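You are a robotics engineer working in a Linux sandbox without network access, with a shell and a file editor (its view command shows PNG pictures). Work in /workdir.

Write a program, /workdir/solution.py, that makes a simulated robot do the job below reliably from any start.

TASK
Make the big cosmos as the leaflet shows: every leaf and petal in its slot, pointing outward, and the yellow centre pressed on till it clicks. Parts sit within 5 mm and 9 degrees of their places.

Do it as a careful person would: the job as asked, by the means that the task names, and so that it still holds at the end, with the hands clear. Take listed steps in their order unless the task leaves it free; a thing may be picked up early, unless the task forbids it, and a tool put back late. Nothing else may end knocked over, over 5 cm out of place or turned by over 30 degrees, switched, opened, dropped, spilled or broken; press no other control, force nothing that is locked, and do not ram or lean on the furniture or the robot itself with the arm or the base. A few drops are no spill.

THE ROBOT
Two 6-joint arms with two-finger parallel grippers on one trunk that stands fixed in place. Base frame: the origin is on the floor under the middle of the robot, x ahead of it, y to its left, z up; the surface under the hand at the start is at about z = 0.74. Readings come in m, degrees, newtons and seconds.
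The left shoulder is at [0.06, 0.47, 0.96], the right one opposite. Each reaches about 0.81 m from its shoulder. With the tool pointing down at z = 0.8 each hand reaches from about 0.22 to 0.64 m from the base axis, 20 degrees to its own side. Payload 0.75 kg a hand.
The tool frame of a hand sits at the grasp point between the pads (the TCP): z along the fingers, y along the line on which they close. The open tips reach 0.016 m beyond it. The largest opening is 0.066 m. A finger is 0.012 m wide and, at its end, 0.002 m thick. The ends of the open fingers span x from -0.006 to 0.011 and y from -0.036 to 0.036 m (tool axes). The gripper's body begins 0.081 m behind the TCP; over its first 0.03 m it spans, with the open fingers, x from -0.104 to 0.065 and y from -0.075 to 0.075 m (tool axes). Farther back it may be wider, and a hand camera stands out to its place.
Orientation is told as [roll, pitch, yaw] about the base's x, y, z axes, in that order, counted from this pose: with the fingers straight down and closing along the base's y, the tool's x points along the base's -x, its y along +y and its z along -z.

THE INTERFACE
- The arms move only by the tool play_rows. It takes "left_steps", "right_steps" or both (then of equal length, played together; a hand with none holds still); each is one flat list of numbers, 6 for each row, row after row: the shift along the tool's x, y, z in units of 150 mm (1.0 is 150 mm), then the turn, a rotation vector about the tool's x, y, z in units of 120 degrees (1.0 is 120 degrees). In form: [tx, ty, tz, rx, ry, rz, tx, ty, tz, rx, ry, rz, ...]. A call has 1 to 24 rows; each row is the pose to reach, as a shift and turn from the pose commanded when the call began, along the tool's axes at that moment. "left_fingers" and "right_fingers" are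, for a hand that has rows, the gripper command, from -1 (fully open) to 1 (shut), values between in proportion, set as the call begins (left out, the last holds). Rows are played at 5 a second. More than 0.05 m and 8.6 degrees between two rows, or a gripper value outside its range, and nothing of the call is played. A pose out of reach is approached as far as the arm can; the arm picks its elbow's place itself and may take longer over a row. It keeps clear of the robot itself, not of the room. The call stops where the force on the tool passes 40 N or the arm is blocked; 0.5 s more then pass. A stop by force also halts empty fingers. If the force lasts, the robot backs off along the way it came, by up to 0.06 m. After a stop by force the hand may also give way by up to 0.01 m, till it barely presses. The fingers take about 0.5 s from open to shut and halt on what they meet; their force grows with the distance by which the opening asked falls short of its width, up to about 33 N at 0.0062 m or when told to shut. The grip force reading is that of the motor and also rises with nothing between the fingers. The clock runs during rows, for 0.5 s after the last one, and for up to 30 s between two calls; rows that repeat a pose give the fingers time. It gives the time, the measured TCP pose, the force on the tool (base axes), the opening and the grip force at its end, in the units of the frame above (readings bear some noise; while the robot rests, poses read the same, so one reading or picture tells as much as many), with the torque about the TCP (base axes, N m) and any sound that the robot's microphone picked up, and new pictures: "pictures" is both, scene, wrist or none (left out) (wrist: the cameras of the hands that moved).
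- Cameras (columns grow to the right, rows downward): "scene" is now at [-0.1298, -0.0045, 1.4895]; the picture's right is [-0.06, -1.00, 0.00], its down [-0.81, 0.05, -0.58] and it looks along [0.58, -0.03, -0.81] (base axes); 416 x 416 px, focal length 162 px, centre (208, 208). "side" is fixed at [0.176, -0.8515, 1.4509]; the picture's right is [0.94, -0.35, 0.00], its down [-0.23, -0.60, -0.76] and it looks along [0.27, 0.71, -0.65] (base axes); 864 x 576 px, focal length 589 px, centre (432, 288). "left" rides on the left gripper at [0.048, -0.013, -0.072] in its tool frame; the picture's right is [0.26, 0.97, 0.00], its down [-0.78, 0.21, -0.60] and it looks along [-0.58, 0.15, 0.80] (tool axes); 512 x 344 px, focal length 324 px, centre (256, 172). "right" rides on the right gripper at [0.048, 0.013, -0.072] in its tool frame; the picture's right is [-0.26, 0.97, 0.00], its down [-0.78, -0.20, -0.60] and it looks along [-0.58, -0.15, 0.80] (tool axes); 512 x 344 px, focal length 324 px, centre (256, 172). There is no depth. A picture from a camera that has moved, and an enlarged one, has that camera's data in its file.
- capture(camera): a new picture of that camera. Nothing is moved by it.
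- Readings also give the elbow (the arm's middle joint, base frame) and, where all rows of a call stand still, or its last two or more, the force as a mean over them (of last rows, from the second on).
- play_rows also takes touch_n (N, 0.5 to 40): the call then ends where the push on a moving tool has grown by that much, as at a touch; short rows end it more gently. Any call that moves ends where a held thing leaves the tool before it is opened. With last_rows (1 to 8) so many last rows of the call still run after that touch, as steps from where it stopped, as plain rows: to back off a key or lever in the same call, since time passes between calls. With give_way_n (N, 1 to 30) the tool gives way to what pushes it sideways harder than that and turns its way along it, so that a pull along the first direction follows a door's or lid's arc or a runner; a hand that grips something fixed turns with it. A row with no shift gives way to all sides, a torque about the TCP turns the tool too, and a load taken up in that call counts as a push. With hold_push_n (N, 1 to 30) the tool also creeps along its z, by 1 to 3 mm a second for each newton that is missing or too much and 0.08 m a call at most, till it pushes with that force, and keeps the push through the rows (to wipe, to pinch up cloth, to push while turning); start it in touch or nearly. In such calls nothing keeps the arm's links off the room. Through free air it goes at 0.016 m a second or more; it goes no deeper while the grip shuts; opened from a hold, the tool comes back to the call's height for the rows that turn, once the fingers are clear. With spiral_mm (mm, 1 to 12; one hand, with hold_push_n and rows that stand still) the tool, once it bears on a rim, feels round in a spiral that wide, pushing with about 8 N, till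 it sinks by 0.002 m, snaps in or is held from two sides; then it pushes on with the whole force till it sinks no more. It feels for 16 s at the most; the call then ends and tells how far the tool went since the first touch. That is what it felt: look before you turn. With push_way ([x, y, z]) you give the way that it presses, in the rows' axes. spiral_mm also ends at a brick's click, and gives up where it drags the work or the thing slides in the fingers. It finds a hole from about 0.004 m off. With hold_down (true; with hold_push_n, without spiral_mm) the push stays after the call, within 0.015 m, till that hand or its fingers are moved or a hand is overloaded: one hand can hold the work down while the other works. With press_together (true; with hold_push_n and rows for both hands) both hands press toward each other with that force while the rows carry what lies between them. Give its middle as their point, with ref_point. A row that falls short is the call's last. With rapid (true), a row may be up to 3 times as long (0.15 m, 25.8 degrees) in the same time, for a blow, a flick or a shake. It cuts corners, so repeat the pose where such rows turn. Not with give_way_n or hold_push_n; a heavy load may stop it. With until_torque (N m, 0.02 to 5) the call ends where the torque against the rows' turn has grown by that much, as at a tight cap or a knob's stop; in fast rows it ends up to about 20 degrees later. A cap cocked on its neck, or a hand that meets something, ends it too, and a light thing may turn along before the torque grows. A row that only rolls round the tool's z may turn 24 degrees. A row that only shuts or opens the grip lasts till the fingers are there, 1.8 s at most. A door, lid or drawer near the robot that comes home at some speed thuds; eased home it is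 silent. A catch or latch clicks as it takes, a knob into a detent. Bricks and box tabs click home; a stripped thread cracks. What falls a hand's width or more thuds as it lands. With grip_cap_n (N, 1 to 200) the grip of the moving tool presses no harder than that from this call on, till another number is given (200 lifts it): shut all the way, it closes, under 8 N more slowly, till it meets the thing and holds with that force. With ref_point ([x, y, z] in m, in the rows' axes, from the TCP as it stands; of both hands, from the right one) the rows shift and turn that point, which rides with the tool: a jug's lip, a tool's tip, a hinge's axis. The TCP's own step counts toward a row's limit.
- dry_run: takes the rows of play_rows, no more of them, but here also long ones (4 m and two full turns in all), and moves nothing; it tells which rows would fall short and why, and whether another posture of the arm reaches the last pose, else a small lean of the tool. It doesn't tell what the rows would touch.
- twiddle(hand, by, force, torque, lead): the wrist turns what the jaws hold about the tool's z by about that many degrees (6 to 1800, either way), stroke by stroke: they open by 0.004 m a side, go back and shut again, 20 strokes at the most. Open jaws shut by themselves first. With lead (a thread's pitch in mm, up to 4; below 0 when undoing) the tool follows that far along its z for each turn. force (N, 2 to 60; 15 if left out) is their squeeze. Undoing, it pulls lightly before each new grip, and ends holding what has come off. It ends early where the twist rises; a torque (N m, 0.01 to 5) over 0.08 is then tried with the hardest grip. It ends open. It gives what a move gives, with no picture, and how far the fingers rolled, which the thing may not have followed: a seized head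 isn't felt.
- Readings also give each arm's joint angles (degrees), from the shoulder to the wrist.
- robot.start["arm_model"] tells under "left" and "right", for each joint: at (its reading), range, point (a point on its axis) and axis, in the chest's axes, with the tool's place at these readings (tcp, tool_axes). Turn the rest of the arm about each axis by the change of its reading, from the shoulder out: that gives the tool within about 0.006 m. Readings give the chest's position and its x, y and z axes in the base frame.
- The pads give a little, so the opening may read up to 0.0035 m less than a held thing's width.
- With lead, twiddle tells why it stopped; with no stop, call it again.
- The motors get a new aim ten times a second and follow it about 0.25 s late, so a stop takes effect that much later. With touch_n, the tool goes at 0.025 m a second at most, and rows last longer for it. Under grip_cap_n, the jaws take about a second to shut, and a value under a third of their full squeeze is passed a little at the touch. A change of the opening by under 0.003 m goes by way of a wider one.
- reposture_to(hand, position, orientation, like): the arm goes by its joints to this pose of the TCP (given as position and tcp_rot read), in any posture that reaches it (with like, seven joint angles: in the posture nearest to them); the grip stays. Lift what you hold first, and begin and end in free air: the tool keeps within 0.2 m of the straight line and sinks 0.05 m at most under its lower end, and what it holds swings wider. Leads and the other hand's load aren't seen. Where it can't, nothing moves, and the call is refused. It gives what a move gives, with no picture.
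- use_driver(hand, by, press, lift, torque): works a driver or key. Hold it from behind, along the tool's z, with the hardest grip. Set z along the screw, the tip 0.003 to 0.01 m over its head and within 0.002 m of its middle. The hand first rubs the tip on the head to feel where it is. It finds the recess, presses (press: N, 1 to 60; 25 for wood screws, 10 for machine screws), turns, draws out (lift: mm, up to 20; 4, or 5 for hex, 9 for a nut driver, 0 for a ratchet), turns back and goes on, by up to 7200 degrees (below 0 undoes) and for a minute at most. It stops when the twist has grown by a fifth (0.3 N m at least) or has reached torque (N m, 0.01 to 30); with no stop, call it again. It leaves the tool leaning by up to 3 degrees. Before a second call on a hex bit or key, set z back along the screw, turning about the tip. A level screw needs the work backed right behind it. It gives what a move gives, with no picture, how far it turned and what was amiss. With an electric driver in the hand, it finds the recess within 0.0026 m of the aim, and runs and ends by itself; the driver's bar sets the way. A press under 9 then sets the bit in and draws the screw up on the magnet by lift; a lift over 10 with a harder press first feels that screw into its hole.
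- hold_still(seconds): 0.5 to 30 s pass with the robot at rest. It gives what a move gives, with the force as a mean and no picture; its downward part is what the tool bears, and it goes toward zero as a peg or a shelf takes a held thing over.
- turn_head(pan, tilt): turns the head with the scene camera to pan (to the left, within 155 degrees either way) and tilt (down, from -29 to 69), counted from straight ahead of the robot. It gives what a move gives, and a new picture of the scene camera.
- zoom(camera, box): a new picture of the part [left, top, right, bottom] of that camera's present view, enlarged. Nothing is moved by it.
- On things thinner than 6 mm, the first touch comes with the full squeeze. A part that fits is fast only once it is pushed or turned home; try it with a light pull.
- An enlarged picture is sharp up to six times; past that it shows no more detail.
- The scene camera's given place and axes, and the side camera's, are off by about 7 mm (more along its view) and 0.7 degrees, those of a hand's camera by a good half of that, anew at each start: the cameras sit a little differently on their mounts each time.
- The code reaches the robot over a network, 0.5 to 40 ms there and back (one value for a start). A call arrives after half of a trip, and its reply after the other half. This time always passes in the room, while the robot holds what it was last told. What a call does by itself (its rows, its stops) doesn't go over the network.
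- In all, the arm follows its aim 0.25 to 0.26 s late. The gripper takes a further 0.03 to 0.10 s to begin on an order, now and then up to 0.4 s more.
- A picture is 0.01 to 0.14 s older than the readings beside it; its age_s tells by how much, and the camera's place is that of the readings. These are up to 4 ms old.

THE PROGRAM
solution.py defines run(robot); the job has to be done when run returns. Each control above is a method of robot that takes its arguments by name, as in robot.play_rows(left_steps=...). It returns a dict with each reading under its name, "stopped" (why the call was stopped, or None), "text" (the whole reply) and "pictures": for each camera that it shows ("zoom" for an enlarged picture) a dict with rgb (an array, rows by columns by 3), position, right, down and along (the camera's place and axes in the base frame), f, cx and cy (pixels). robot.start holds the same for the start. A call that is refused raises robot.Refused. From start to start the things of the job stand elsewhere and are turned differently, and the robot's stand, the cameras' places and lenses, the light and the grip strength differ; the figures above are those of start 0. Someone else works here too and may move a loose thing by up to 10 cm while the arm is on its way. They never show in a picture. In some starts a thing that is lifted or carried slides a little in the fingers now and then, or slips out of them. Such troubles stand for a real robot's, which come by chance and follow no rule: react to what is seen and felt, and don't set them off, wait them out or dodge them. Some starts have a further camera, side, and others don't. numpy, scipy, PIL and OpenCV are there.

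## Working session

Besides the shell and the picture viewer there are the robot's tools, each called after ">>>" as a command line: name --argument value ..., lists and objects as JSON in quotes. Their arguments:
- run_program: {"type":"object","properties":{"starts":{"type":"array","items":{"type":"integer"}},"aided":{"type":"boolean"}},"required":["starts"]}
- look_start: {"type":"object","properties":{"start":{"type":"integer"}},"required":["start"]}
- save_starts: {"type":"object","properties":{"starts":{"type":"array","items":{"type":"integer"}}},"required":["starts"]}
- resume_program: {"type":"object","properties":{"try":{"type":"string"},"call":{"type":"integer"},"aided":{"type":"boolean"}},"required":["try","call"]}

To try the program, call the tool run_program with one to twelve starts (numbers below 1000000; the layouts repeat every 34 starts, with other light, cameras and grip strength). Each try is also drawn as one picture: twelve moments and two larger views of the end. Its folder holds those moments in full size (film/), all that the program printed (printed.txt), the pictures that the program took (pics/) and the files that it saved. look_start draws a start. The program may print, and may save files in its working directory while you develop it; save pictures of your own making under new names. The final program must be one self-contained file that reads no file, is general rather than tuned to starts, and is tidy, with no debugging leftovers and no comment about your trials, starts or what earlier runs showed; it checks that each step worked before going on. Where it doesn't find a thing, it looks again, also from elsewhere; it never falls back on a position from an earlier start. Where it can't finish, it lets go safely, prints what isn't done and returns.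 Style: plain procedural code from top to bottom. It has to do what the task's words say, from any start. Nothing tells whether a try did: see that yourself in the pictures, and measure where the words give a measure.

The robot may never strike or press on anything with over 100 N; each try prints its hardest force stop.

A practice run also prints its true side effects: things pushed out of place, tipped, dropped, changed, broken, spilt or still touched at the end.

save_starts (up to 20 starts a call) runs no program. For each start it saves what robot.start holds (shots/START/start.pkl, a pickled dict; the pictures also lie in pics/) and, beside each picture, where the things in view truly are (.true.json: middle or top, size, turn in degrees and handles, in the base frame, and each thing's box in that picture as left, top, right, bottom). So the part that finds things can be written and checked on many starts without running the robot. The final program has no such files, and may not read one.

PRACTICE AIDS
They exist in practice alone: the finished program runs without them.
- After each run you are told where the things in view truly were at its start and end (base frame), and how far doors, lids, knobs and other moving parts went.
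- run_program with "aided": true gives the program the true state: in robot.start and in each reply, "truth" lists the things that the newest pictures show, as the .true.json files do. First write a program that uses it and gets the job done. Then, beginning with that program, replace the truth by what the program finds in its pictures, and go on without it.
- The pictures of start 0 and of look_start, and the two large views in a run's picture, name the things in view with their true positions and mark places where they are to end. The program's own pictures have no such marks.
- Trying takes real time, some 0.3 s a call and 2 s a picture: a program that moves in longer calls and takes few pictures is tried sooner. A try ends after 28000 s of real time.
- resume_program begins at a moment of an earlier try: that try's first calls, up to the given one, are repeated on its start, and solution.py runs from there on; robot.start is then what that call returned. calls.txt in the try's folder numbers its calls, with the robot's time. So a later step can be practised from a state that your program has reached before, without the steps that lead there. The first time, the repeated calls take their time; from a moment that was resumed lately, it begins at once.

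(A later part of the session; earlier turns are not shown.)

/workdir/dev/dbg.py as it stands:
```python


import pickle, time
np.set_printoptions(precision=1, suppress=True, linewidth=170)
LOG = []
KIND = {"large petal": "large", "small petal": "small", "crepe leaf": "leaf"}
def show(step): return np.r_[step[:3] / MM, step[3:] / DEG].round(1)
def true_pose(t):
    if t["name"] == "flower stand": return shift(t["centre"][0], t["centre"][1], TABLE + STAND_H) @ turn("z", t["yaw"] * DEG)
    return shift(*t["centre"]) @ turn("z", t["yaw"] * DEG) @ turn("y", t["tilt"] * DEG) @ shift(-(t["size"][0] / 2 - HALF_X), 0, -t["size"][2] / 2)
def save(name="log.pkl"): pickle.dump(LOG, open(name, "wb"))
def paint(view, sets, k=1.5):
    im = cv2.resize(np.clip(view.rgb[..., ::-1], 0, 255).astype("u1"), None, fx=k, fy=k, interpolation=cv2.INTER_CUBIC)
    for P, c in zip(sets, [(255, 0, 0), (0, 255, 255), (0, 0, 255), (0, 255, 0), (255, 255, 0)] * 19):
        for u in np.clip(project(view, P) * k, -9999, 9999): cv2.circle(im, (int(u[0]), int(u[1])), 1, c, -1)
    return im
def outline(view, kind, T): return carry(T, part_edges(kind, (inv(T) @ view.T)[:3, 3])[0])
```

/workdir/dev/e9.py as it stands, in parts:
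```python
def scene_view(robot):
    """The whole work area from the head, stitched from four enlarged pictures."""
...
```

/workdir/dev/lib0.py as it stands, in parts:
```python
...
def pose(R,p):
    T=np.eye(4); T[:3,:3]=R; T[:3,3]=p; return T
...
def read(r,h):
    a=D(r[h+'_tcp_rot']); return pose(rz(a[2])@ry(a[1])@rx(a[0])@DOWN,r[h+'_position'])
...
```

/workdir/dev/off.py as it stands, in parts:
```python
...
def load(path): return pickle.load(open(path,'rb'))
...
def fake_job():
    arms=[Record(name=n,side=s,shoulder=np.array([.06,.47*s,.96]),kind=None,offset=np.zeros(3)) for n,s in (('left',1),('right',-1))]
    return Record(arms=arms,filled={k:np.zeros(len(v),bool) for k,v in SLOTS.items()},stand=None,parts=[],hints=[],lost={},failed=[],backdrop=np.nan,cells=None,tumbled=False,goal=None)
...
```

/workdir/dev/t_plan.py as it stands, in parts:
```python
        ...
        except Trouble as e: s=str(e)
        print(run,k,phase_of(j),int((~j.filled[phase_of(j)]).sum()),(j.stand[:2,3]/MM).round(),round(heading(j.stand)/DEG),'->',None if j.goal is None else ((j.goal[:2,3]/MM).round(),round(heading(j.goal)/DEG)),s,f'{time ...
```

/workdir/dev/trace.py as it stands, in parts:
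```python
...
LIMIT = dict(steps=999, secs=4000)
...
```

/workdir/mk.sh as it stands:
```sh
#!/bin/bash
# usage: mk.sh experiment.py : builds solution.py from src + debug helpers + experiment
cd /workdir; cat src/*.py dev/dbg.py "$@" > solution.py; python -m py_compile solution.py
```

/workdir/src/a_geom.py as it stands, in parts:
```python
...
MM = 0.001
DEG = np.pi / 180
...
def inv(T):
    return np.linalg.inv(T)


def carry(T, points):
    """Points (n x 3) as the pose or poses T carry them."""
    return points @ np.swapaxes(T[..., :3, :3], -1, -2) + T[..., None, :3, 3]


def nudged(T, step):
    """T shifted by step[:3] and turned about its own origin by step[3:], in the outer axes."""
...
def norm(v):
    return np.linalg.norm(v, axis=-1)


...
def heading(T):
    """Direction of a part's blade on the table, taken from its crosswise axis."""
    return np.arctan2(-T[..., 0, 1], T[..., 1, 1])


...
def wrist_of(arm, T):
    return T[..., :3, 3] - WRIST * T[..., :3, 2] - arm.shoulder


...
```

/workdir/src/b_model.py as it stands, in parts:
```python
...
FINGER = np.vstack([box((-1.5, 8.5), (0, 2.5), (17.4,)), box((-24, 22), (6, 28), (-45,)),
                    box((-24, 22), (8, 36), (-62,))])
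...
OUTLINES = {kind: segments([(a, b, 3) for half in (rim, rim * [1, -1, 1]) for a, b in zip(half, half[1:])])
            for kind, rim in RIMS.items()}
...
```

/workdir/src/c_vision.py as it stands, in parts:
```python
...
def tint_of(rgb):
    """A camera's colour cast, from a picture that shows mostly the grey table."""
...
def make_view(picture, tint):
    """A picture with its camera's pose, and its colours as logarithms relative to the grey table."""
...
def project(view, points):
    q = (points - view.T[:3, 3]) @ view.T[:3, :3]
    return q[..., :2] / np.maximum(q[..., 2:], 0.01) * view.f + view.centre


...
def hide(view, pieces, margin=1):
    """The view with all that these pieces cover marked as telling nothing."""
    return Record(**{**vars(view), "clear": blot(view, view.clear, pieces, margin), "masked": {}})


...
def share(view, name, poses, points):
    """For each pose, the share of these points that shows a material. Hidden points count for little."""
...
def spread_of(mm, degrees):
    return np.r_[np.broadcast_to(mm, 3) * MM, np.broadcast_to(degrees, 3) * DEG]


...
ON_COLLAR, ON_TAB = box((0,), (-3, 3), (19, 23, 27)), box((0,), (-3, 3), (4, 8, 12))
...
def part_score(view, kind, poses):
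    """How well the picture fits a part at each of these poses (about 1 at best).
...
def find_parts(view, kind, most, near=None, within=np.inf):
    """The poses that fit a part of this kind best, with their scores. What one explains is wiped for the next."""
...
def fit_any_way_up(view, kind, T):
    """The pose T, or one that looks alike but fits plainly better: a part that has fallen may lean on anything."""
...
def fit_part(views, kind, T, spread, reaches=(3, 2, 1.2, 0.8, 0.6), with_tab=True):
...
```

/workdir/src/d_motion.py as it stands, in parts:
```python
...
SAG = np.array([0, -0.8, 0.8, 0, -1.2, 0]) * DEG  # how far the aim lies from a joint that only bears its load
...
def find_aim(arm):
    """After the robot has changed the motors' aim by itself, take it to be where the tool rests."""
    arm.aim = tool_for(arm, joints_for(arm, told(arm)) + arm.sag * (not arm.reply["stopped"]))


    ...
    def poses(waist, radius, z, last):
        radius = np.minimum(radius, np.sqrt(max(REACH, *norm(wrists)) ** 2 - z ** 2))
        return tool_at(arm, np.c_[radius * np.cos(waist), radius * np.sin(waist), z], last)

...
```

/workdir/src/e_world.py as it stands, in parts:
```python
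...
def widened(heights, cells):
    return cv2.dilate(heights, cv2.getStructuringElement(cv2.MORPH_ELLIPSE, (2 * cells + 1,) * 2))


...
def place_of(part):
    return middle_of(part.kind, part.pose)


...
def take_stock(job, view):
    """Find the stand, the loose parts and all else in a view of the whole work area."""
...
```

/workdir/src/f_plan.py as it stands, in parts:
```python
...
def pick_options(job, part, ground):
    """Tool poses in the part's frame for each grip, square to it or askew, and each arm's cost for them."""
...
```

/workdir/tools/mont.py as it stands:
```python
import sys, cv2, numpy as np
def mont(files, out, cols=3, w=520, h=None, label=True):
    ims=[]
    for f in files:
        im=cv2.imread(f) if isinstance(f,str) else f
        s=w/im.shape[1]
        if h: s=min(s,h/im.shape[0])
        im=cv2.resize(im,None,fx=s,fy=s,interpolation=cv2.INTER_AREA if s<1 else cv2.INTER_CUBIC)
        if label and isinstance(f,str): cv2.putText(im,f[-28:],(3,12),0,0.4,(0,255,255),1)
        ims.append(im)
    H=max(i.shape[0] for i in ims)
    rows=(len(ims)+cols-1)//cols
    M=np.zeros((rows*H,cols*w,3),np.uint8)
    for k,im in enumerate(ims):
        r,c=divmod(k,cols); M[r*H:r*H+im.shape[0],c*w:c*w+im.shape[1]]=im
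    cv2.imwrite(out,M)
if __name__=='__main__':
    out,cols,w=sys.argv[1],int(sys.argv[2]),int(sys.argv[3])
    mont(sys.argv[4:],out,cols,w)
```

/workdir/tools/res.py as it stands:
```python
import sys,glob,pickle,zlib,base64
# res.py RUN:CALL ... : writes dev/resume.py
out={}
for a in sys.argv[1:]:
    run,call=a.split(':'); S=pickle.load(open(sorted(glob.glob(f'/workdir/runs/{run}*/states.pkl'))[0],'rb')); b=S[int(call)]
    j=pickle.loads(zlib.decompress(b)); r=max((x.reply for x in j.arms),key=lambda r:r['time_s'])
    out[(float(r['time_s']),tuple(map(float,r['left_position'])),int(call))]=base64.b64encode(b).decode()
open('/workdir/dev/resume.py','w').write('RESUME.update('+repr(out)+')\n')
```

View /workdir/tmp/a.png

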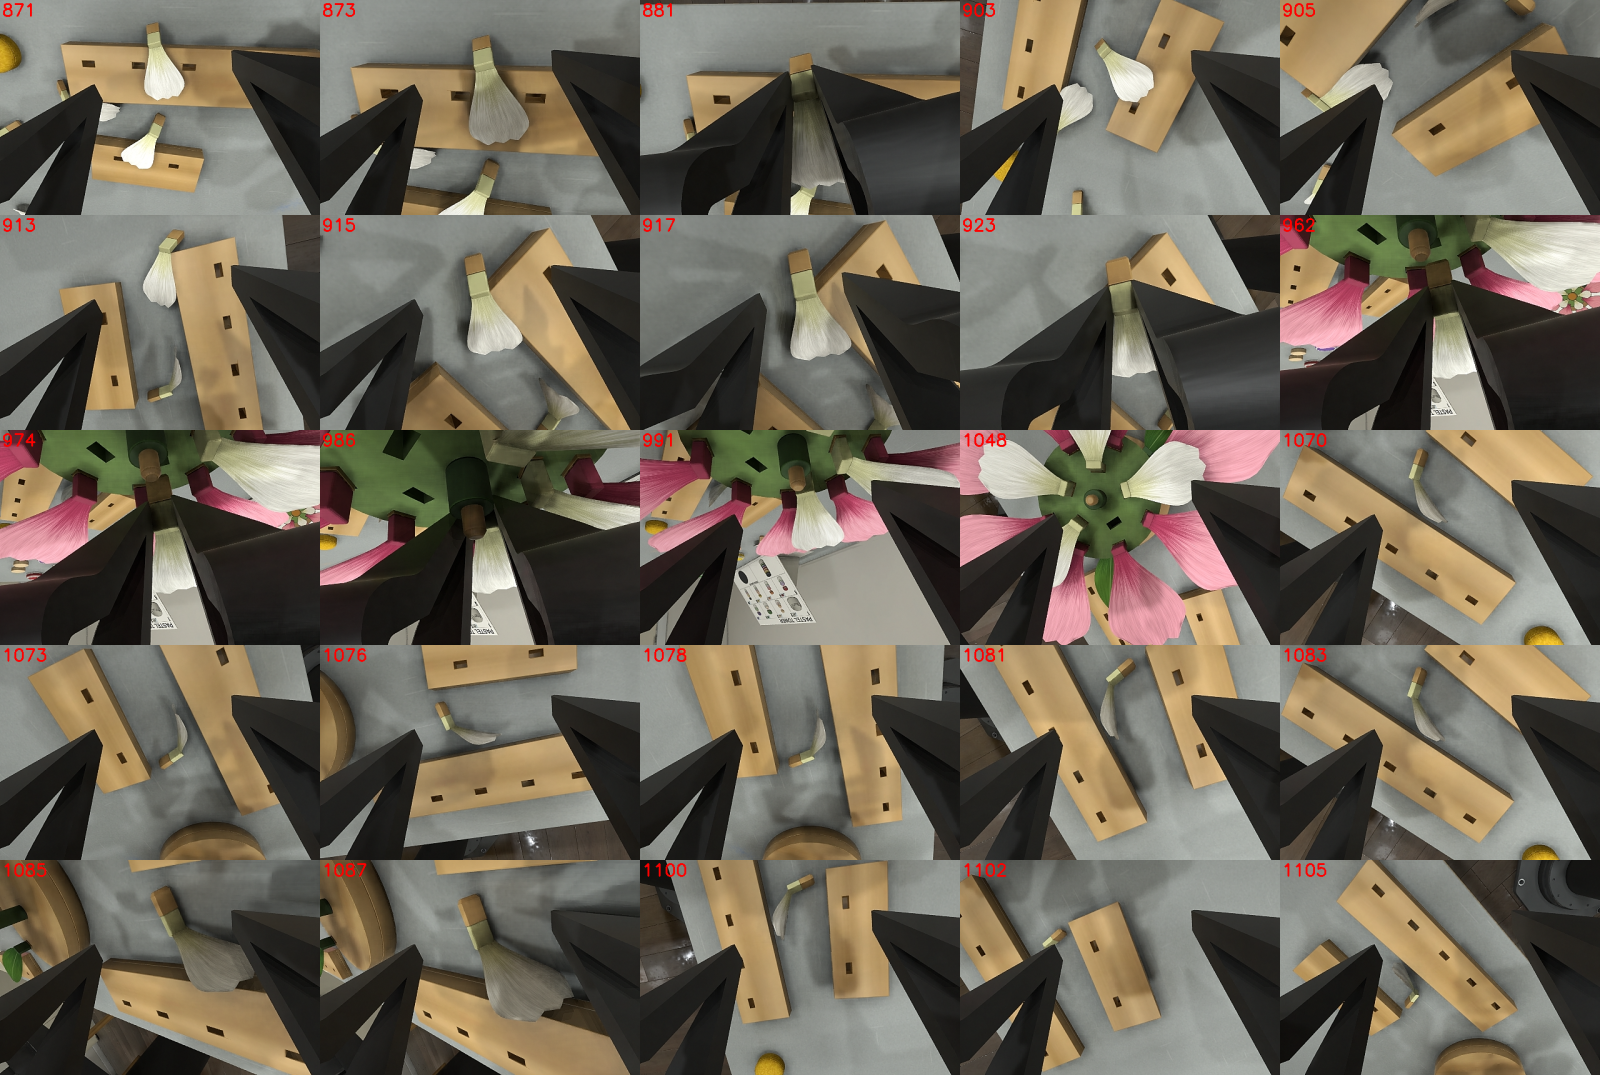

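```bash
cd /workdir; mkdir -p keep; cp -r runs/040_start2055/pics keep/p2055; cp -r runs/040_start2053/pics keep/p2053; ls keep/p2055 | sort -n | head -12 | tr '\n' ' '; cat > dev/t_side.py <<'E'
exec(open('/workdir/dev/off.py').read())
import os
def pic(path):
    j=json.load(open(path+'.json')); j['rgb']=cv2.imread(path+'.png')[...,::-1]; return j
def first_of(d,cam): return sorted(glob.glob(f'{d}/*_{cam}.png'),key=lambda f:int(os.path.basename(f).split('_')[0]))[0][:-4]
MOUNT=np.eye(4); u,_,v=np.linalg.svd(np.c_[[-.26,.97,0],[-.78,-.2,-.6],[-.58,-.15,.8]]); MOUNT[:3,:3]=u@v; MOUNT[:3,3]=.048,.013,-.072
def hand_view(d,n,o=.066):
    v=make_view(pic(f'{d}/{n:03d}_right'),tint_of(pic(first_of(d,'right'))['rgb'])); v.tool=v.T@inv(MOUNT)
    return hide(v,[carry(v.tool,(FINGER+[0,o/2,0])*[1,s,1]) for s in (1,-1)],int(v.f/130))
def scene_at(d,n):
    class R:
        k=n-1
        def zoom(self,**kw): self.k+=1; return {'pictures':{'zoom':pic(f'{d}/{self.k:03d}_zoom')}}
    return scene_view(Record(robot=R(),boxes=[0]*4))
E
cat > tmp/t1.py <<'E'
exec(open('/workdir/dev/t_side.py').read())
job=fake_job(); job.filled['leaf'][0]=True
v=scene_at('keep/p2053',212); take_stock(job,v)
print(job.stand[:3,3]/MM, 'true 496 -144')
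for p in job.parts: print(p.kind,place_of(p)/MM,p.pose[:3,3]/MM,round(heading(p.pose)/DEG),round(p.score,2))
p=job.parts[0]; ground = Record(fine=job.fixed, wide=widened(job.fixed, 3), flower=0 * job.fixed)
P=p.pose
for d in (0,5,10,15,20,25,30,40):
    p.pose=nudged(P,[-d*MM,0,0]); poses,o,c=pick_options(job,p,ground)
    k=np.unravel_index(c.argmin(),c.shape); print(d,c.min(),k,np.isfinite(c).sum(), norm(wrist_of(job.arms[1],p.pose@poses[k[1:]])), (p.pose@poses[k[1:]])[:3,2]*100)
p.pose=P; pickle.dump(vars(job),open('tmp/j2053.pkl','wb'))
E
python tmp/t1.py; python - <<'E'
import json,glob
for s in (13,47,353,387):
    for f in glob.glob(f'/workdir/shots/{s}/pics/000_scene.true.json'):
        t=json.load(open(f)); t=t['things'] if isinstance(t,dict) else t
        print(s,[(x['centre'],x['yaw']) for x in t if 'leaf' in x['name'] or 'stand' in x['name']])
E
```

```text
000_left.json 000_left.png 000_right.json 000_right.png 000_scene.json 000_scene.png 000_side.json 000_side.png 004_scene.json 004_scene.png 005_zoom.json 005_zoom.png [ 539.6 -157.   865. ] true 496 -144
leaf [ 762.9 -279.   757.6] [ 806.3 -318.6  743.7] 137 0.94
large [368.2 237.1 768.3] [366.4 176.9 741.6] 87 1.02
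large [403.2 -90.3 756.3] [400.2 -26.2 741.9] -87 0.99
large [382.4 384.1 758.4] [333.2 343.  743.7] 34 0.95
large [450.1 126.9 789.4] [400.6 126.  746. ] 2 0.94
large [588.  290.3 787.7] [537.  290.1 746. ] 1 0.93
large [590.4 219.4 787.4] [539.1 219.2 746. ] 1 0.93
large [586.7 361.3 787.1] [535.2 361.3 746. ] 1 0.92
large [556.2  77.  755.1] [611.5 111.  744.5] -148 0.88
small [ 347.9 -370.   753.3] [ 371.6 -319.3  742.5] -115 0.98
small [ 435.5 -265.6  795.6] [ 408.  -270.2  746. ] -3 0.93
small [ 384.5 -535.   755.1] [ 384.1 -479.5  742.4] -89 0.91
small [ 432.  -406.7  766.6] [ 461.8 -363.8  744.1] -122 0.9
small [ 589.8 -239.9  770.2] [ 639.5 -241.6  742.3] 177 0.64
centre [ 454.6 -534.7  750.9] [ 454.6 -534.7  740.9] 0 0.73
0 inf (np.int64(0), np.int64(0), np.int64(0)) 0 0.6864399835947012 [ 45.  -38.9 -80.4]
5 inf (np.int64(0), np.int64(0), np.int64(0)) 0 0.6817659316299822 [ 45.  -38.9 -80.4]
10 inf (np.int64(0), np.int64(0), np.int64(0)) 0 0.6770965366807762 [ 45.  -38.9 -80.4]
15 inf (np.int64(0), np.int64(0), np.int64(0)) 0 0.6724318957626159 [ 45.  -38.9 -80.4]
20 inf (np.int64(0), np.int64(0), np.int64(0)) 0 0.6677721085016276 [ 45.  -38.9 -80.4]
25 4.66712385152292 (np.int64(1), np.int64(19), np.int64(0)) 3 0.5784570753831085 [ 72.5   5.6 -68.7]
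30 3.326995514178779 (np.int64(1), np.int64(19), np.int64(2)) 5 0.5817789829453895 [ 65.4  13.8 -74.4]
40 1.6118659613827355 (np.int64(1), np.int64(5), np.int64(4)) 21 0.5831049591651024 [ 60.7   9.4 -78.9]
13 [([0.525, -0.088, 0.816], 169.0), ([0.517, -0.481, 0.742], 9.0), ([0.718, -0.269, 0.742], 137.0)]
353 [([0.525, -0.088, 0.816], 169.0), ([0.517, -0.481, 0.742], 9.0), ([0.718, -0.269, 0.742], 137.0)]
387 [([0.525, -0.088, 0.816], 169.0), ([0.517, -0.481, 0.742], 9.0), ([0.718, -0.269, 0.742], 137.0)]
```

```bash
cd /workdir; cat > tmp/t2.py <<'E'
exec(open('/workdir/dev/t_side.py').read())
ims=[]
for n in [1070, 1073, 1076, 1078, 1081, 1083, 1085, 1087, 1100, 1170, 1172, 1174, 1331, 1372, 1445, 1517, 1604, 1606, 1689, 1693, 1695, 1710, 1802, 1805, 1809, 1872, 1874, 1941, 1943, 2085, 2157, 2159]:
    v=hand_view('keep/p2055',n); t0=time.time()
    f=find_parts(v,'small',2); sets=[]
    if f:
        T=fit_any_way_up(v,'small',f[0][0]); P=T[None]
        at=lambda name,pts: round(float(share(v,name,P,pts)[0]),2)
        print(n,[round(s,2) for _,s in f],(T[:3,3]/MM).round(),(T[2,:3]*100).round(),'met',round(fit_part([v],'small',T,spread_of(1,1),(.8,))[1],2),'ps',round(float(part_score(v,'small',P)[0]),2),'col',at('pale',ON_COLLAR),'tab',at('wood',ON_TAB),'edge',at('edge',OUTLINES['small'][0][1::3]),f'{time.time()-t0:.1f}s')
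        sets=[outline(v,'small',T)]
    else: print(n,'none')
    im=paint(v,sets,1.5); u=np.clip(project(v,np.array([.495,-.295,.756]))*1.5,110,[658,406]).astype(int)
    im=im[u[1]-110:u[1]+110,u[0]-110:u[0]+110].copy(); cv2.putText(im,str(n),(3,15),0,.5,(0,0,255),1); ims.append(im)
mont(ims,'tmp/a.png',8,220)
E
python tmp/t2.py
```

```text
1070 [0.74, 0.5] [ 521. -281.  755.] [-62.  74.  27.] met 0.67 ps 0.82 col 0.98 tab 1.0 edge 0.98 0.3s
1073 [0.48, 0.46] [ 495. -280.  771.] [ 45.  -7. -89.] met 0.35 ps 0.52 col 0.73 tab 0.84 edge 0.39 0.3s
1076 [0.67, 0.45] [ 511. -281.  750.] [36. 93.  1.] met 0.77 ps 0.7 col 0.97 tab 0.99 edge 0.97 0.3s
1078 [0.68, 0.55] [ 507. -263.  744.] [30. 96.  0.] met 0.71 ps 0.74 col 0.98 tab 1.0 edge 0.93 0.3s
1081 [0.73, 0.4] [ 525. -278.  759.] [-55.  79.  27.] met 0.56 ps 0.83 col 0.98 tab 1.0 edge 0.99 0.3s
1083 [0.74, 0.48] [ 522. -282.  757.] [-63.  73.  28.] met 0.61 ps 0.81 col 0.98 tab 1.0 edge 0.99 0.3s
1085 [0.67, 0.64] [473. -37. 750.] [-66.  14.  74.] met 0.46 ps 0.78 col 0.01 tab 0.99 edge 0.79 0.5s
1087 [0.66, 0.64] [418. 175. 748.] [-71.  -7.  70.] met 0.58 ps 0.69 col 0.05 tab 0.99 edge 0.77 0.4s
1100 [0.73, 0.53] [ 527. -271.  761.] [34. 94. -6.] met 0.78 ps 0.76 col 0.97 tab 1.0 edge 0.99 0.3s
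1170 [0.72, 0.44] [ 498. -270.  742.] [32. 95.  3.] met 0.75 ps 0.66 col 0.97 tab 1.0 edge 1.0 0.3s
1172 [0.39] [ 511. -261.  741.] [ 81.  17. -56.] met 0.72 ps 0.35 col 0.98 tab 1.0 edge 0.0 0.2s
1174 [0.72] [ 509. -255.  750.] [29. 96.  1.] met 0.91 ps 0.58 col 0.97 tab 0.81 edge 1.0 0.1s
1331 [0.71, 0.46] [ 525. -265.  762.] [31. 95. -5.] met 0.73 ps 0.77 col 0.98 tab 0.99 edge 0.99 0.3s
1372 [0.73, 0.45] [ 526. -275.  759.] [31. 95.  1.] met 0.67 ps 0.76 col 0.97 tab 0.99 edge 1.0 0.3s
1445 [0.63] [ 512. -251.  735.] [53. 84.  7.] met 0.5 ps 0.77 col 0.98 tab 0.99 edge 0.98 0.2s
1517 [0.63] [ 504. -266.  762.] [53. 82. 22.] met 0.59 ps 0.73 col 0.97 tab 1.0 edge 0.95 0.2s
1604 [0.73, 0.29] [ 525. -277.  759.] [36. 93. -4.] met 0.79 ps 0.71 col 0.97 tab 0.99 edge 0.99 0.2s
1606 [0.35] [ 779. -400.  742.] [39. 91. 10.] met 0.0 ps 0.56 col 0.0 tab 0.0 edge 0.01 0.2s
1689 [0.48] [ 534. -278.  774.] [-67. -70.  23.] met 0.35 ps 0.57 col 0.94 tab 0.98 edge 0.77 0.2s
1693 [0.74, 0.41] [ 510. -282.  752.] [36. 93.  3.] met 0.89 ps 0.7 col 0.97 tab 1.0 edge 0.92 0.2s
1695 [0.46, 0.36] [ 640. -610.  746.] [32. 95.  8.] met 0.0 ps 0.72 col 0.0 tab 0.0 edge 0.01 0.3s
1710 [0.67, 0.45] [ 499. -272.  741.] [45. 89.  4.] met 0.55 ps 0.73 col 0.98 tab 0.99 edge 0.9 0.3s
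1802 [0.76, 0.45] [ 526. -275.  757.] [-62.  72.  33.] met 0.67 ps 0.81 col 0.97 tab 1.0 edge 1.0 0.3s
1805 [0.41] [ 509. -262.  746.] [ 77.  26. -58.] met 0.75 ps 0.4 col 0.98 tab 1.0 edge 0.25 0.2s
1809 [0.46, 0.44] [ 413. -440.  743.] [-59.   7.  80.] met 0.0 ps 0.66 col 0.0 tab 0.0 edge 0.03 0.4s
1872 [0.68, 0.47] [ 498. -275.  764.] [-77.  63.  -1.] met 0.71 ps 0.79 col 0.98 tab 0.99 edge 0.96 0.3s
1874 [0.67, 0.4] [ 499. -268.  737.] [28. 92. 26.] met 0.77 ps 0.67 col 0.85 tab 0.0 edge 0.77 0.3s
1941 [0.65] [ 509. -260.  755.] [21. 98.  3.] met 0.72 ps 0.7 col 0.98 tab 1.0 edge 0.95 0.2s
1943 [0.71, 0.44] [ 503. -278.  750.] [33. 95.  1.] met 0.8 ps 0.64 col 0.98 tab 1.0 edge 0.83 0.4s
2085 [0.63] [ 510. -259.  753.] [19. 98.  1.] met 0.68 ps 0.7 col 0.97 tab 1.0 edge 0.93 0.2s
2157 [0.73, 0.5] [ 526. -272.  760.] [30. 96. -1.] met 0.66 ps 0.78 col 0.98 tab 0.99 edge 1.0 0.3s
2159 [0.56] [ 524. -273.  747.] [-61.  62.  50.] met 0.64 ps 0.54 col 0.98 tab 0.99 edge 0.59 0.2s
```

View /workdir/tmp/a.png

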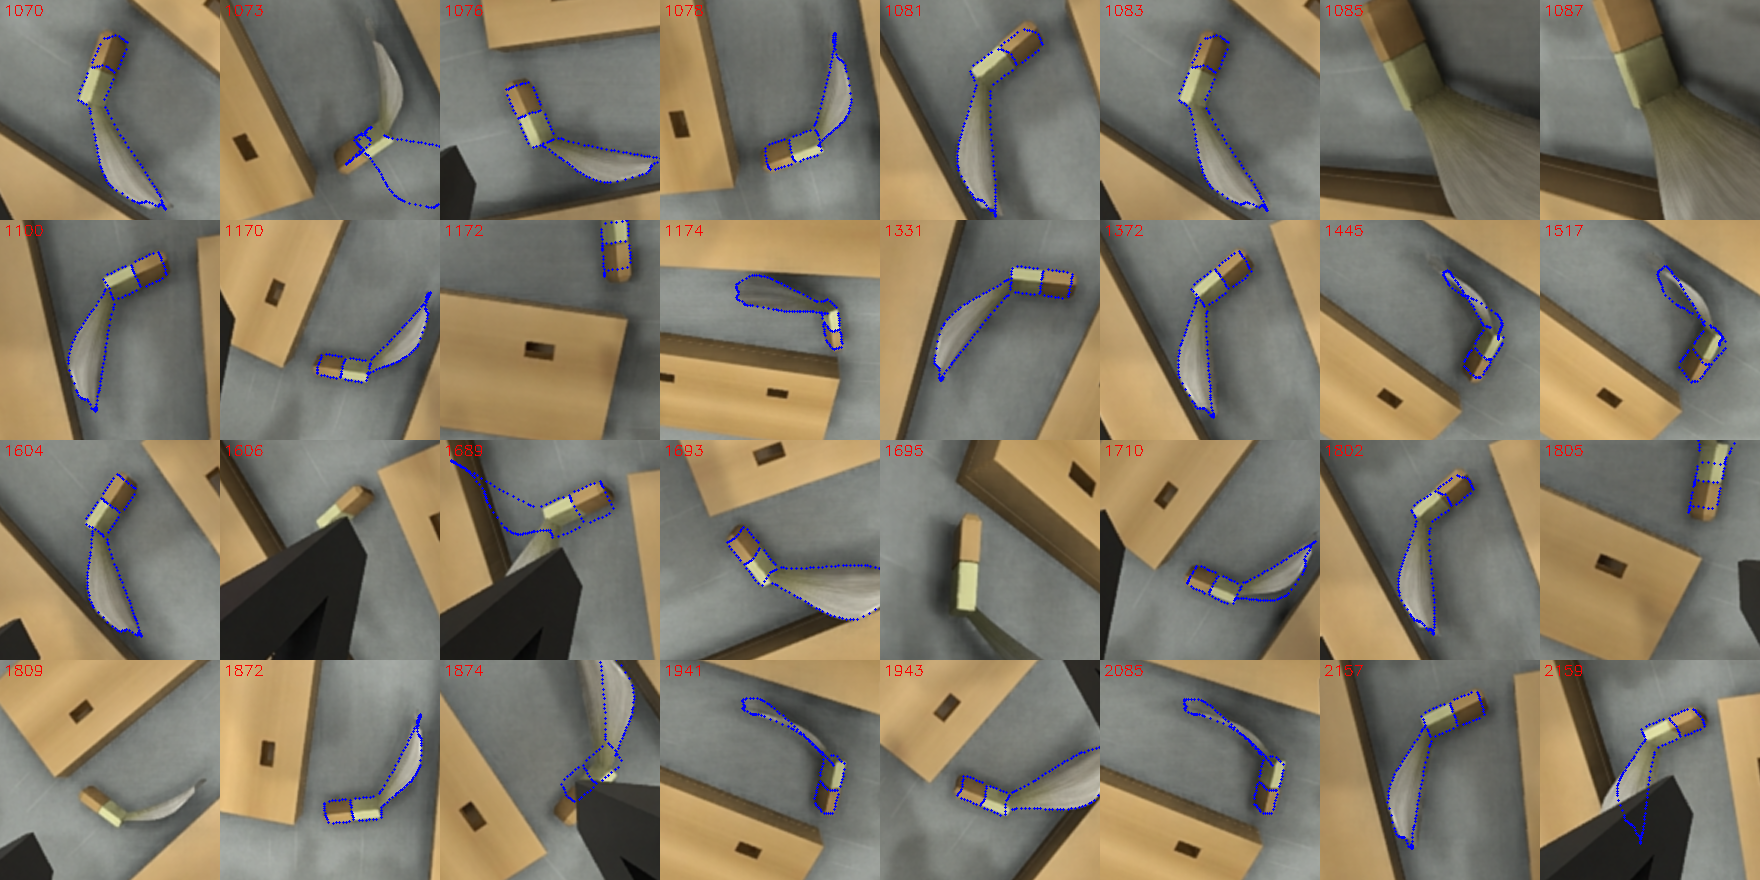

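```bash
cd /workdir; for d in runs/036_* runs/038_*; do echo -n "${d#runs/} "; grep -o "stand #[0-9]* [0-9.]* \[[^]]*\]" $d/dev.txt | head -1; done; grep -n "zoom" runs/040_start2055/calls.txt | awk -F: '$1>990 && $1<1060' | tr '\n' ';'; cat tools/ed.py; cat tools/brief.py
```

```text
036_start54 stand #1 0.97 [5.5 6.2 2.  0. ]
036_start55 stand #1 0.96 [-1.3 -6.5  0.7  0. ]
036_start56 stand #1 0.96 [ 6.8 -6.6 -0.7  0.1]
036_start57 stand #3 0.91 [ 12.7 -13.2   0.5   0.1]
036_start58 stand #1 0.98 [-0.5 -9.1  3.1 -0. ]
036_start59 stand #1 0.99 [-11.7   4.3   0.4  -0.1]
036_start60 stand #1 0.95 [13.5  8.2 -1.3  0. ]
036_start61 stand #1 1.0 [-7.  12.4 -3.2 -0. ]
036_start62 stand #1 0.96 [ 3.3 -8.1 -4.3 -0. ]
036_start63 stand #1 0.96 [17.2  0.4 -0.5  0. ]
036_start64 stand #1 0.97 [-6.   2.7 -2.9  0.1]
036_start65 stand #1 0.95 [18.2 -3.1 -0.6  0.1]
038_start103 stand #1 0.95 [ 8.4 11.5 -0.1  0. ]
038_start106 stand #1 0.96 [13.6  8.9 -1.8 -0. ]
038_start108 stand #1 0.96 [ 0.9  1.4  2.2 -0. ]
038_start118 stand #1 0.96 [-7.6 -8.6 -5.5 -0.1]
038_start120 stand #1 0.99 [-3.5 -7.2 -2.3 -0. ]
038_start79 stand #1 0.97 [ 3.2  1.3 -0.6  0. ]
038_start81 stand #1 0.97 [ 7.6 -2.7 -2.3 -0. ]
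038_start83 stand #13 0.99 [-19.6  -6.7  -1.7   0.1]
038_start85 stand #1 0.99 [-5.9  5.  -1.1 -0. ]
038_start87 stand #1 0.98 [ 6.8  4.2 -2.2  0. ]
038_start92 stand #1 0.98 [-5.9  0.7  1.4 -0. ]
038_start93 stand #1 1.0 [-21.4  -2.3  -4.4  -0.1]
1007:1007 1335.8 s zoom;1008:1008 1335.8 s zoom;1009:1009 1335.8 s zoom;1010:1010 1335.9 s zoom;1033:1033 1392.6 s zoom;1034:1034 1392.6 s zoom;1035:1035 1392.6 s zoom;1036:1036 1392.7 s zoom;1037:1037 1393.2 s zoom;1038:1038 1393.2 s zoom;1039:1039 1393.3 s zoom;1040:1040 1393.3 s zoom;def sub(path, old, new, cnt=1):
    path='/workdir/'+path; s=open(path).read(); assert s.count(old)>=1,(path,old)
    assert cnt!=1 or s.count(old)==1,('many',path,old)
    open(path,'w').write(s.replace(old,new))
def redef(path, name, new):
    """replace top-level function name by new text"""
    import re
    path='/workdir/'+path; s=open(path).read(); a=s.index('\ndef '+name+'(')+1
    m=re.search(r'\n\n\n|\Z',s[a:]); b=a+m.start()
    tail=s[b:] if s[b:].strip() else '\n'
    open(path,'w').write((s[:a]+new.strip('\n')+tail) if new.strip() else s[:a].rstrip('\n')+tail)
import sys,glob,re
# brief.py run : one short line per try, plus troubles
for d in sorted(glob.glob(f'/workdir/runs/{sys.argv[1]}*')):
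    try: t=open(d+'/dev.txt').read()
    except: print(d,'no log'); continue
    steps=re.split(r'\n(?=\[\d+s/)',t); o=[]
    for s in steps:
        m=re.match(r'\[(\d+)s/(\d+)\] (\w+) ?(\S*) ?(\S*)',s)
        if not m: continue
        k=m[3]; last=m
        c={'SURVEY':'V','SET':'d','SLIDE':'S','END':'.'}.get(k) or (m[4][0]+m[5][:2] if k=='TAKE' else 'I'+'x'*s.count('=> False') if k=='INSERT' else k)
        if k=='TAKE' and 'shut' not in s: c+='?'
        o.append(c+''.join('\n   !'+x[:70]+' '+y+'\n  ' for x,y in re.findall(r'!! ([^\[{]*).*?(#\d+)',s))+('~' if '[[ ["' in s or "[[ ['" in s else ''))
    print(d.split('/')[-1],f'{last[1]}s/{last[2]}',' '.join(o))
    if 'Traceback' in t: print(t[t.index('Traceback'):][-900:])
```

>>> save_starts --starts '[2055]'

```text
shots/2055: start.pkl, pics/000_scene.true.json, pics/000_right.true.json, pics/000_left.true.json, pics/000_side.true.json
```

```bash
cd /workdir; cat > tools/mkres.py <<'E'
# mkres.py START 'dict of unfilled slots' SECS -> dev/res.py
exec(open('/workdir/dev/off.py').read())
start=load(f'/workdir/shots/{sys.argv[1]}/start.pkl')
arms={n:make_arm(Record(start=start),n) for n in ('left','right')}
data={n:dict(mount=a.mount.tolist(),tint=a.tint.tolist(),f=float(a.lens.f),centre=a.lens.centre.tolist(),size=a.lens.size.tolist()) for n,a in arms.items()}
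open('/workdir/dev/res.py','w').write(f'''
_ARMS = {data!r}
LIMIT.update(secs={sys.argv[3]})
RANDOM = np.random.default_rng({sys.argv[4] if len(sys.argv)>4 else 0})
def make_arm(robot, name):
    side, d = 1 if name == "left" else -1, _ARMS[name]
    arm = Record(robot=robot, name=name, side=side, shoulder=np.array([0.06, 0.47 * side, 0.96]), reply=robot.hold_still(seconds=0.5),
                 sag=SAG, twist=np.zeros(6), tuned=False, offset=np.zeros(3), tint=np.array(d["tint"]),
                 kind=None, held=None, met=0.0, stand=None, parked=False, heard="", mount=np.array(d["mount"]),
                 lens=Record(f=d["f"], centre=np.array(d["centre"]), size=np.array(d["size"])))
    find_aim(arm)
    return arm
_survey = survey
def survey(job):
    if job.stand is None:
        for k, f in job.filled.items():
            f[:] = True; f[{sys.argv[2]}.get(k, [])] = False
    _survey(job)
''')
E
python tools/mkres.py 2055 "dict(small=[3],centre=[0])" 240 && ./mk.sh dev/trace.py dev/res.py
```

```text
(no output)
```

>>> resume_program --try "040_start2055" --call 1006

```text
start 2055: the program ran to its end; ended at 1341 s after 9 calls; force stops 0; side effects: none; picture: runs/042_start2055/film.png
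truly, at the start (base frame, m): flower stand middle [0.613, -0.051, 0.816], turned -111.0 degrees; large petal middle [0.457, 0.357, 0.767], turned 1.0 degrees; large petal middle [0.458, 0.287, 0.767], turned 1.0 degrees; large petal middle [0.459, 0.217, 0.767], turned 1.0 degrees; large petal middle [0.46, 0.147, 0.767], turned 1.0 degrees; large petal middle [0.67, 0.383, 0.742], turned -55.0 degrees; large petal middle [0.732, 0.257, 0.742], turned -86.0 degrees; large petal middle [0.444, 0.001, 0.742], turned -119.0 degrees; large petal middle [0.598, 0.142, 0.767], turned 0.0 degrees; small petal middle [0.461, -0.412, 0.744], turned 86.0 degrees; small petal middle [0.671, -0.53, 0.742], turned -70.0 degrees; small petal middle [0.457, -0.096, 0.742], turned 106.0 degrees; small petal middle [0.414, -0.329, 0.752], turned 14.0 degrees; small petal middle [0.519, -0.541, 0.742], turned -64.0 degrees; crepe leaf middle [0.647, -0.202, 0.742], turned 82.0 degrees; crepe leaf middle [0.596, -0.383, 0.744], turned 98.0 degrees
truly, at the end (base frame, m): flower stand middle [0.53, -0.095, 0.816], turned 147.0 degrees; large petal middle [0.481, -0.169, 0.872], turned -123.0 degrees; large petal middle [0.616, -0.077, 0.872], turned 12.0 degrees; large petal middle [0.577, -0.021, 0.872], turned 57.0 degrees; large petal middle [0.511, -0.009, 0.872], turned 102.0 degrees; large petal middle [0.604, -0.144, 0.872], turned -33.0 degrees; large petal middle [0.455, -0.047, 0.872], turned 147.0 degrees; large petal middle [0.443, -0.114, 0.872], turned -168.0 degrees; large petal middle [0.548, -0.182, 0.872], turned -78.0 degrees; small petal middle [0.561, -0.135, 0.877], turned -51.0 degrees; small petal middle [0.527, -0.045, 0.877], turned 93.0 degrees;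 small petal middle [0.493, -0.303, 0.756], turned -79.0 degrees; small petal middle [0.502, -0.138, 0.877], turned -123.0 degrees; small petal middle [0.481, -0.083, 0.877], turned 165.0 degrees; crepe leaf middle [0.467, -0.012, 0.781], turned 127.0 degrees; crepe leaf middle [0.631, -0.119, 0.781], turned -13.0 degrees
```

```bash
cd /workdir; cat runs/042_start2055/dev.txt; sed -i 's/^def run(robot):\n    robot = _Counted/&/' dev/trace.py; python - <<'E'
s=open('/workdir/tools/mkres.py').read()
s=s.replace("def survey(job):\n    if job.stand is None:\n","def survey(job):\n    global _T0\n    if job.stand is None:\n        _T0 = time.time()\n")
open('/workdir/tools/mkres.py','w').write(s)
E
python tools/mkres.py 2055 "dict(small=[3],centre=[0])" 240 && ./mk.sh dev/trace.py dev/res.py
```

```text
[1353s/1340] SURVEY #0 stand [523. -96.] 147 sm0.60 ce0.85
[1353s/1340] END 
```

>>> resume_program --try "040_start2055" --call 1006

```text
start 2055: the program ran to its end; ended at 1586 s after 161 calls; force stops 0; side effects: none; picture: runs/043_start2055/film.png
truly, at the start (base frame, m): flower stand middle [0.613, -0.051, 0.816], turned -111.0 degrees; large petal middle [0.457, 0.357, 0.767], turned 1.0 degrees; large petal middle [0.458, 0.287, 0.767], turned 1.0 degrees; large petal middle [0.459, 0.217, 0.767], turned 1.0 degrees; large petal middle [0.46, 0.147, 0.767], turned 1.0 degrees; large petal middle [0.67, 0.383, 0.742], turned -55.0 degrees; large petal middle [0.732, 0.257, 0.742], turned -86.0 degrees; large petal middle [0.444, 0.001, 0.742], turned -119.0 degrees; large petal middle [0.598, 0.142, 0.767], turned 0.0 degrees; small petal middle [0.461, -0.412, 0.744], turned 86.0 degrees; small petal middle [0.671, -0.53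, 0.742], turned -70.0 degrees; small petal middle [0.457, -0.096, 0.742], turned 106.0 degrees; small petal middle [0.414, -0.329, 0.752], turned 14.0 degrees; small petal middle [0.519, -0.541, 0.742], turned -64.0 degrees; crepe leaf middle [0.647, -0.202, 0.742], turned 82.0 degrees; crepe leaf middle [0.596, -0.383, 0.744], turned 98.0 degrees
truly, at the end (base frame, m): flower stand middle [0.53, -0.095, 0.816], turned 147.0 degrees; large petal middle [0.481, -0.169, 0.872], turned -123.0 degrees; large petal middle [0.616, -0.077, 0.872], turned 12.0 degrees; large petal middle [0.578, -0.021, 0.872], turned 57.0 degrees; large petal middle [0.511, -0.009, 0.872], turned 102.0 degrees; large petal middle [0.604, -0.143, 0.872], turned -33.0 degrees; large petal middle [0.455, -0.047, 0.872], turned 147.0 degrees; large petal middle [0.443, -0.114, 0.872], turned -168.0 degrees; large petal middle [0.548, -0.182, 0.872], turned -78.0 degrees; small petal middle [0.561, -0.135, 0.877], turned -51.0 degrees; small petal middle [0.527, -0.045, 0.877], turned 93.0 degrees; small petal middle [0.577, -0.077, 0.877], turned 21.0 degrees; small petal middle [0.502, -0.138, 0.877], turned -123.0 degrees; small petal middle [0.481, -0.083, 0.877], turned 165.0 degrees; crepe leaf middle [0.467, -0.012, 0.781], turned 127.0 degrees; crepe leaf middle [0.631, -0.119, 0.781], turned -13.0 degrees
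```

```bash
cd /workdir; cut -c1-330 $(ls -d runs/04[3-9]_start2055 | tail -1)/dev.txt | head -90
```

```text
[7s/1340] SURVEY #0 stand [523. -96.] 147 sm0.60 ce0.85  @9
[7s/1340] SEARCH small 
[12s/1340] SURVEY #1 stand [523. -96.] 147 sm0.63 ce0.83
   glance [351. 429. 758.] #2 [0.47, 0.35]
   glance [351. 429. 758.] #3 [0.51, 0.41]
   glance [489. 452. 771.] #4 [0.43, 0.4]
   glance [ 727. -594.  757.] #5 [0.56, 0.53]
   glance [ 607. -714.  744.] #6 [0.39]
   glance [795. -35. 764.] #7 [0.48, 0.37]
   glance [450.   0. 740.] #8 [0.49, 0.53]
   glance [523.  -6. 750.] #9 [0.54, 0.59]
   glance [818. -10. 789.] #10 [0.47]
   glance [433. -96. 750.] #11 [0.61, 0.45]
   glance [ 465. -281.  759.] #12 [0.75, 0.42]
[89s/1447] SURVEY #13 stand [523. -96.] 147 sm1.10 ce0.74  @52
[91s/1447] TAKE right small [ 501. -276.] up[37 92  4] grip55 61[33.6  2.8 49.9] askew0 cost4.30 w0.392 stand #14 0.8 [ 5.2 -1.1  1.   0.1] tw[-3.6  0.3  4.7] see #15 [0.45] [13. -3. -1.  1. -3. -4.] fol #16 0.71 [-4.  2.  1.  0. -1.  2.] fol #17 0.78 [ 0.  0.  1.  1. -1.  1.] at [-1.2  0.4 -1.1] shut2.6 held #18 0.87 55[36.4  3
[118s/1474] SET DOWN risk2.5 held #19 0.87  d [0.1 0.9 0.3 0. ]  [ 600. -400.  742.] 150
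[145s/1499] SURVEY #20 stand [523. -96.] 147 sm0.98 ce0.74  @84
[145s/1499] TAKE right small [ 584. -364.] up[-53  12  83] grip8 -34[-1.5  0.  20. ] askew0 cost0.10 w0.544 see #21 [0.99] [ 2. -6. -0. -0.  1.  0.] fol #22 0.96 [ 1.  1. -2. -0.  1.  0.] fol #23 0.94 [ 0. -0.  0. -0. -0. -0.] at [-0.2 -0.8 -0.3] shut11.1 held #24 0.81 -33[-2.  -0.1 20.2] d [-0.8  0.3  0.2 -1.2]    @97
[164s/1519] INSERT small 3 w0.519 held #25 0.86  d [ 0.9  0.1 -1.1  0.3]  stand #26 0.68 [ 0.2 -4.1 -1.3 -0.1] tw[-3.6  0.1  4.7] held #27 0.9  d [-0.3 -0.2  0.8 -0.6]  stand #29 0.57 [ 1.1 -0.3 -0.5 -0.1]  
    PUSH from [-0.4  0.   9.6]  sunk [-1.9 -0.4 -1.3] 2x held #30 0.8  d [ 0.1 -0.   0.  -0.2]  => True [  0.6  -0.6 -15. ]  stand #31 0.66 [-0.1 -0.4 -0.3  0. ]  SEAT #32 [0.88, 0.62, 0.35, 0.37] proud 0.7 
[197s/1545] SURVEY #33 stand [524. -96.] 146 ce0.75  @122
[198s/1545] TAKE right centre [ 398. -487.] up[ 0  0 99] grip68 13f[-0.8 -1.4  4. ] askew0 cost0.50 w0.384 see #34 [0.79] [ 6. -9. -0.  0.  0.  0.] fol #35 1.0 [-8.  0. -2. -0.  1.  0.] fol #36 1.0 [ 0. -0. -0.  0.  0. -0.] fol #37 1.0 [ 0. -0.  0.  0.  0. -0.] at [ 0.1 -0.1  0.2] shut37.9 held #38 1.0 12f[-1.  -1.5  3.2] d [-0.
[214s/1560] INSERT centre 0 w0.530 held #39 1.0  d [ 0.2 -0.  -0.   0.1]  stand #40 0.74 [-0.8  2.4  0.8  0.1] tw[-3.4  0.6  4.6] held #41 1.0  d [ 0.1  0.  -0.1  0.2]  stand #42 0.8 [ 0.1 -0.1  0.3  0.1]  held #43 0.97  d [ 0.9  0.   2.1 -0.8]  stand #44 0.76 [ 0.7 -0.4  0.4 -0. ]  sunk [ 0.7  1.1 -4.5] 5x 
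      [[ ['heard: snap'] aim [39.1 37.1 68.7 -2.7 51.1 10.4] lag [ 0.2  0.5  0.6 -0.3 -0.9  0.2] sag [ 0.3 -0.5  0.1 -0.1 -0.5  0.3] ]] PRESS => True [-0.3  0.2 -8.6] 
[244s/1586] SURVEY #45 stand [523. -96.] 146 
[244s/1586] END 
```

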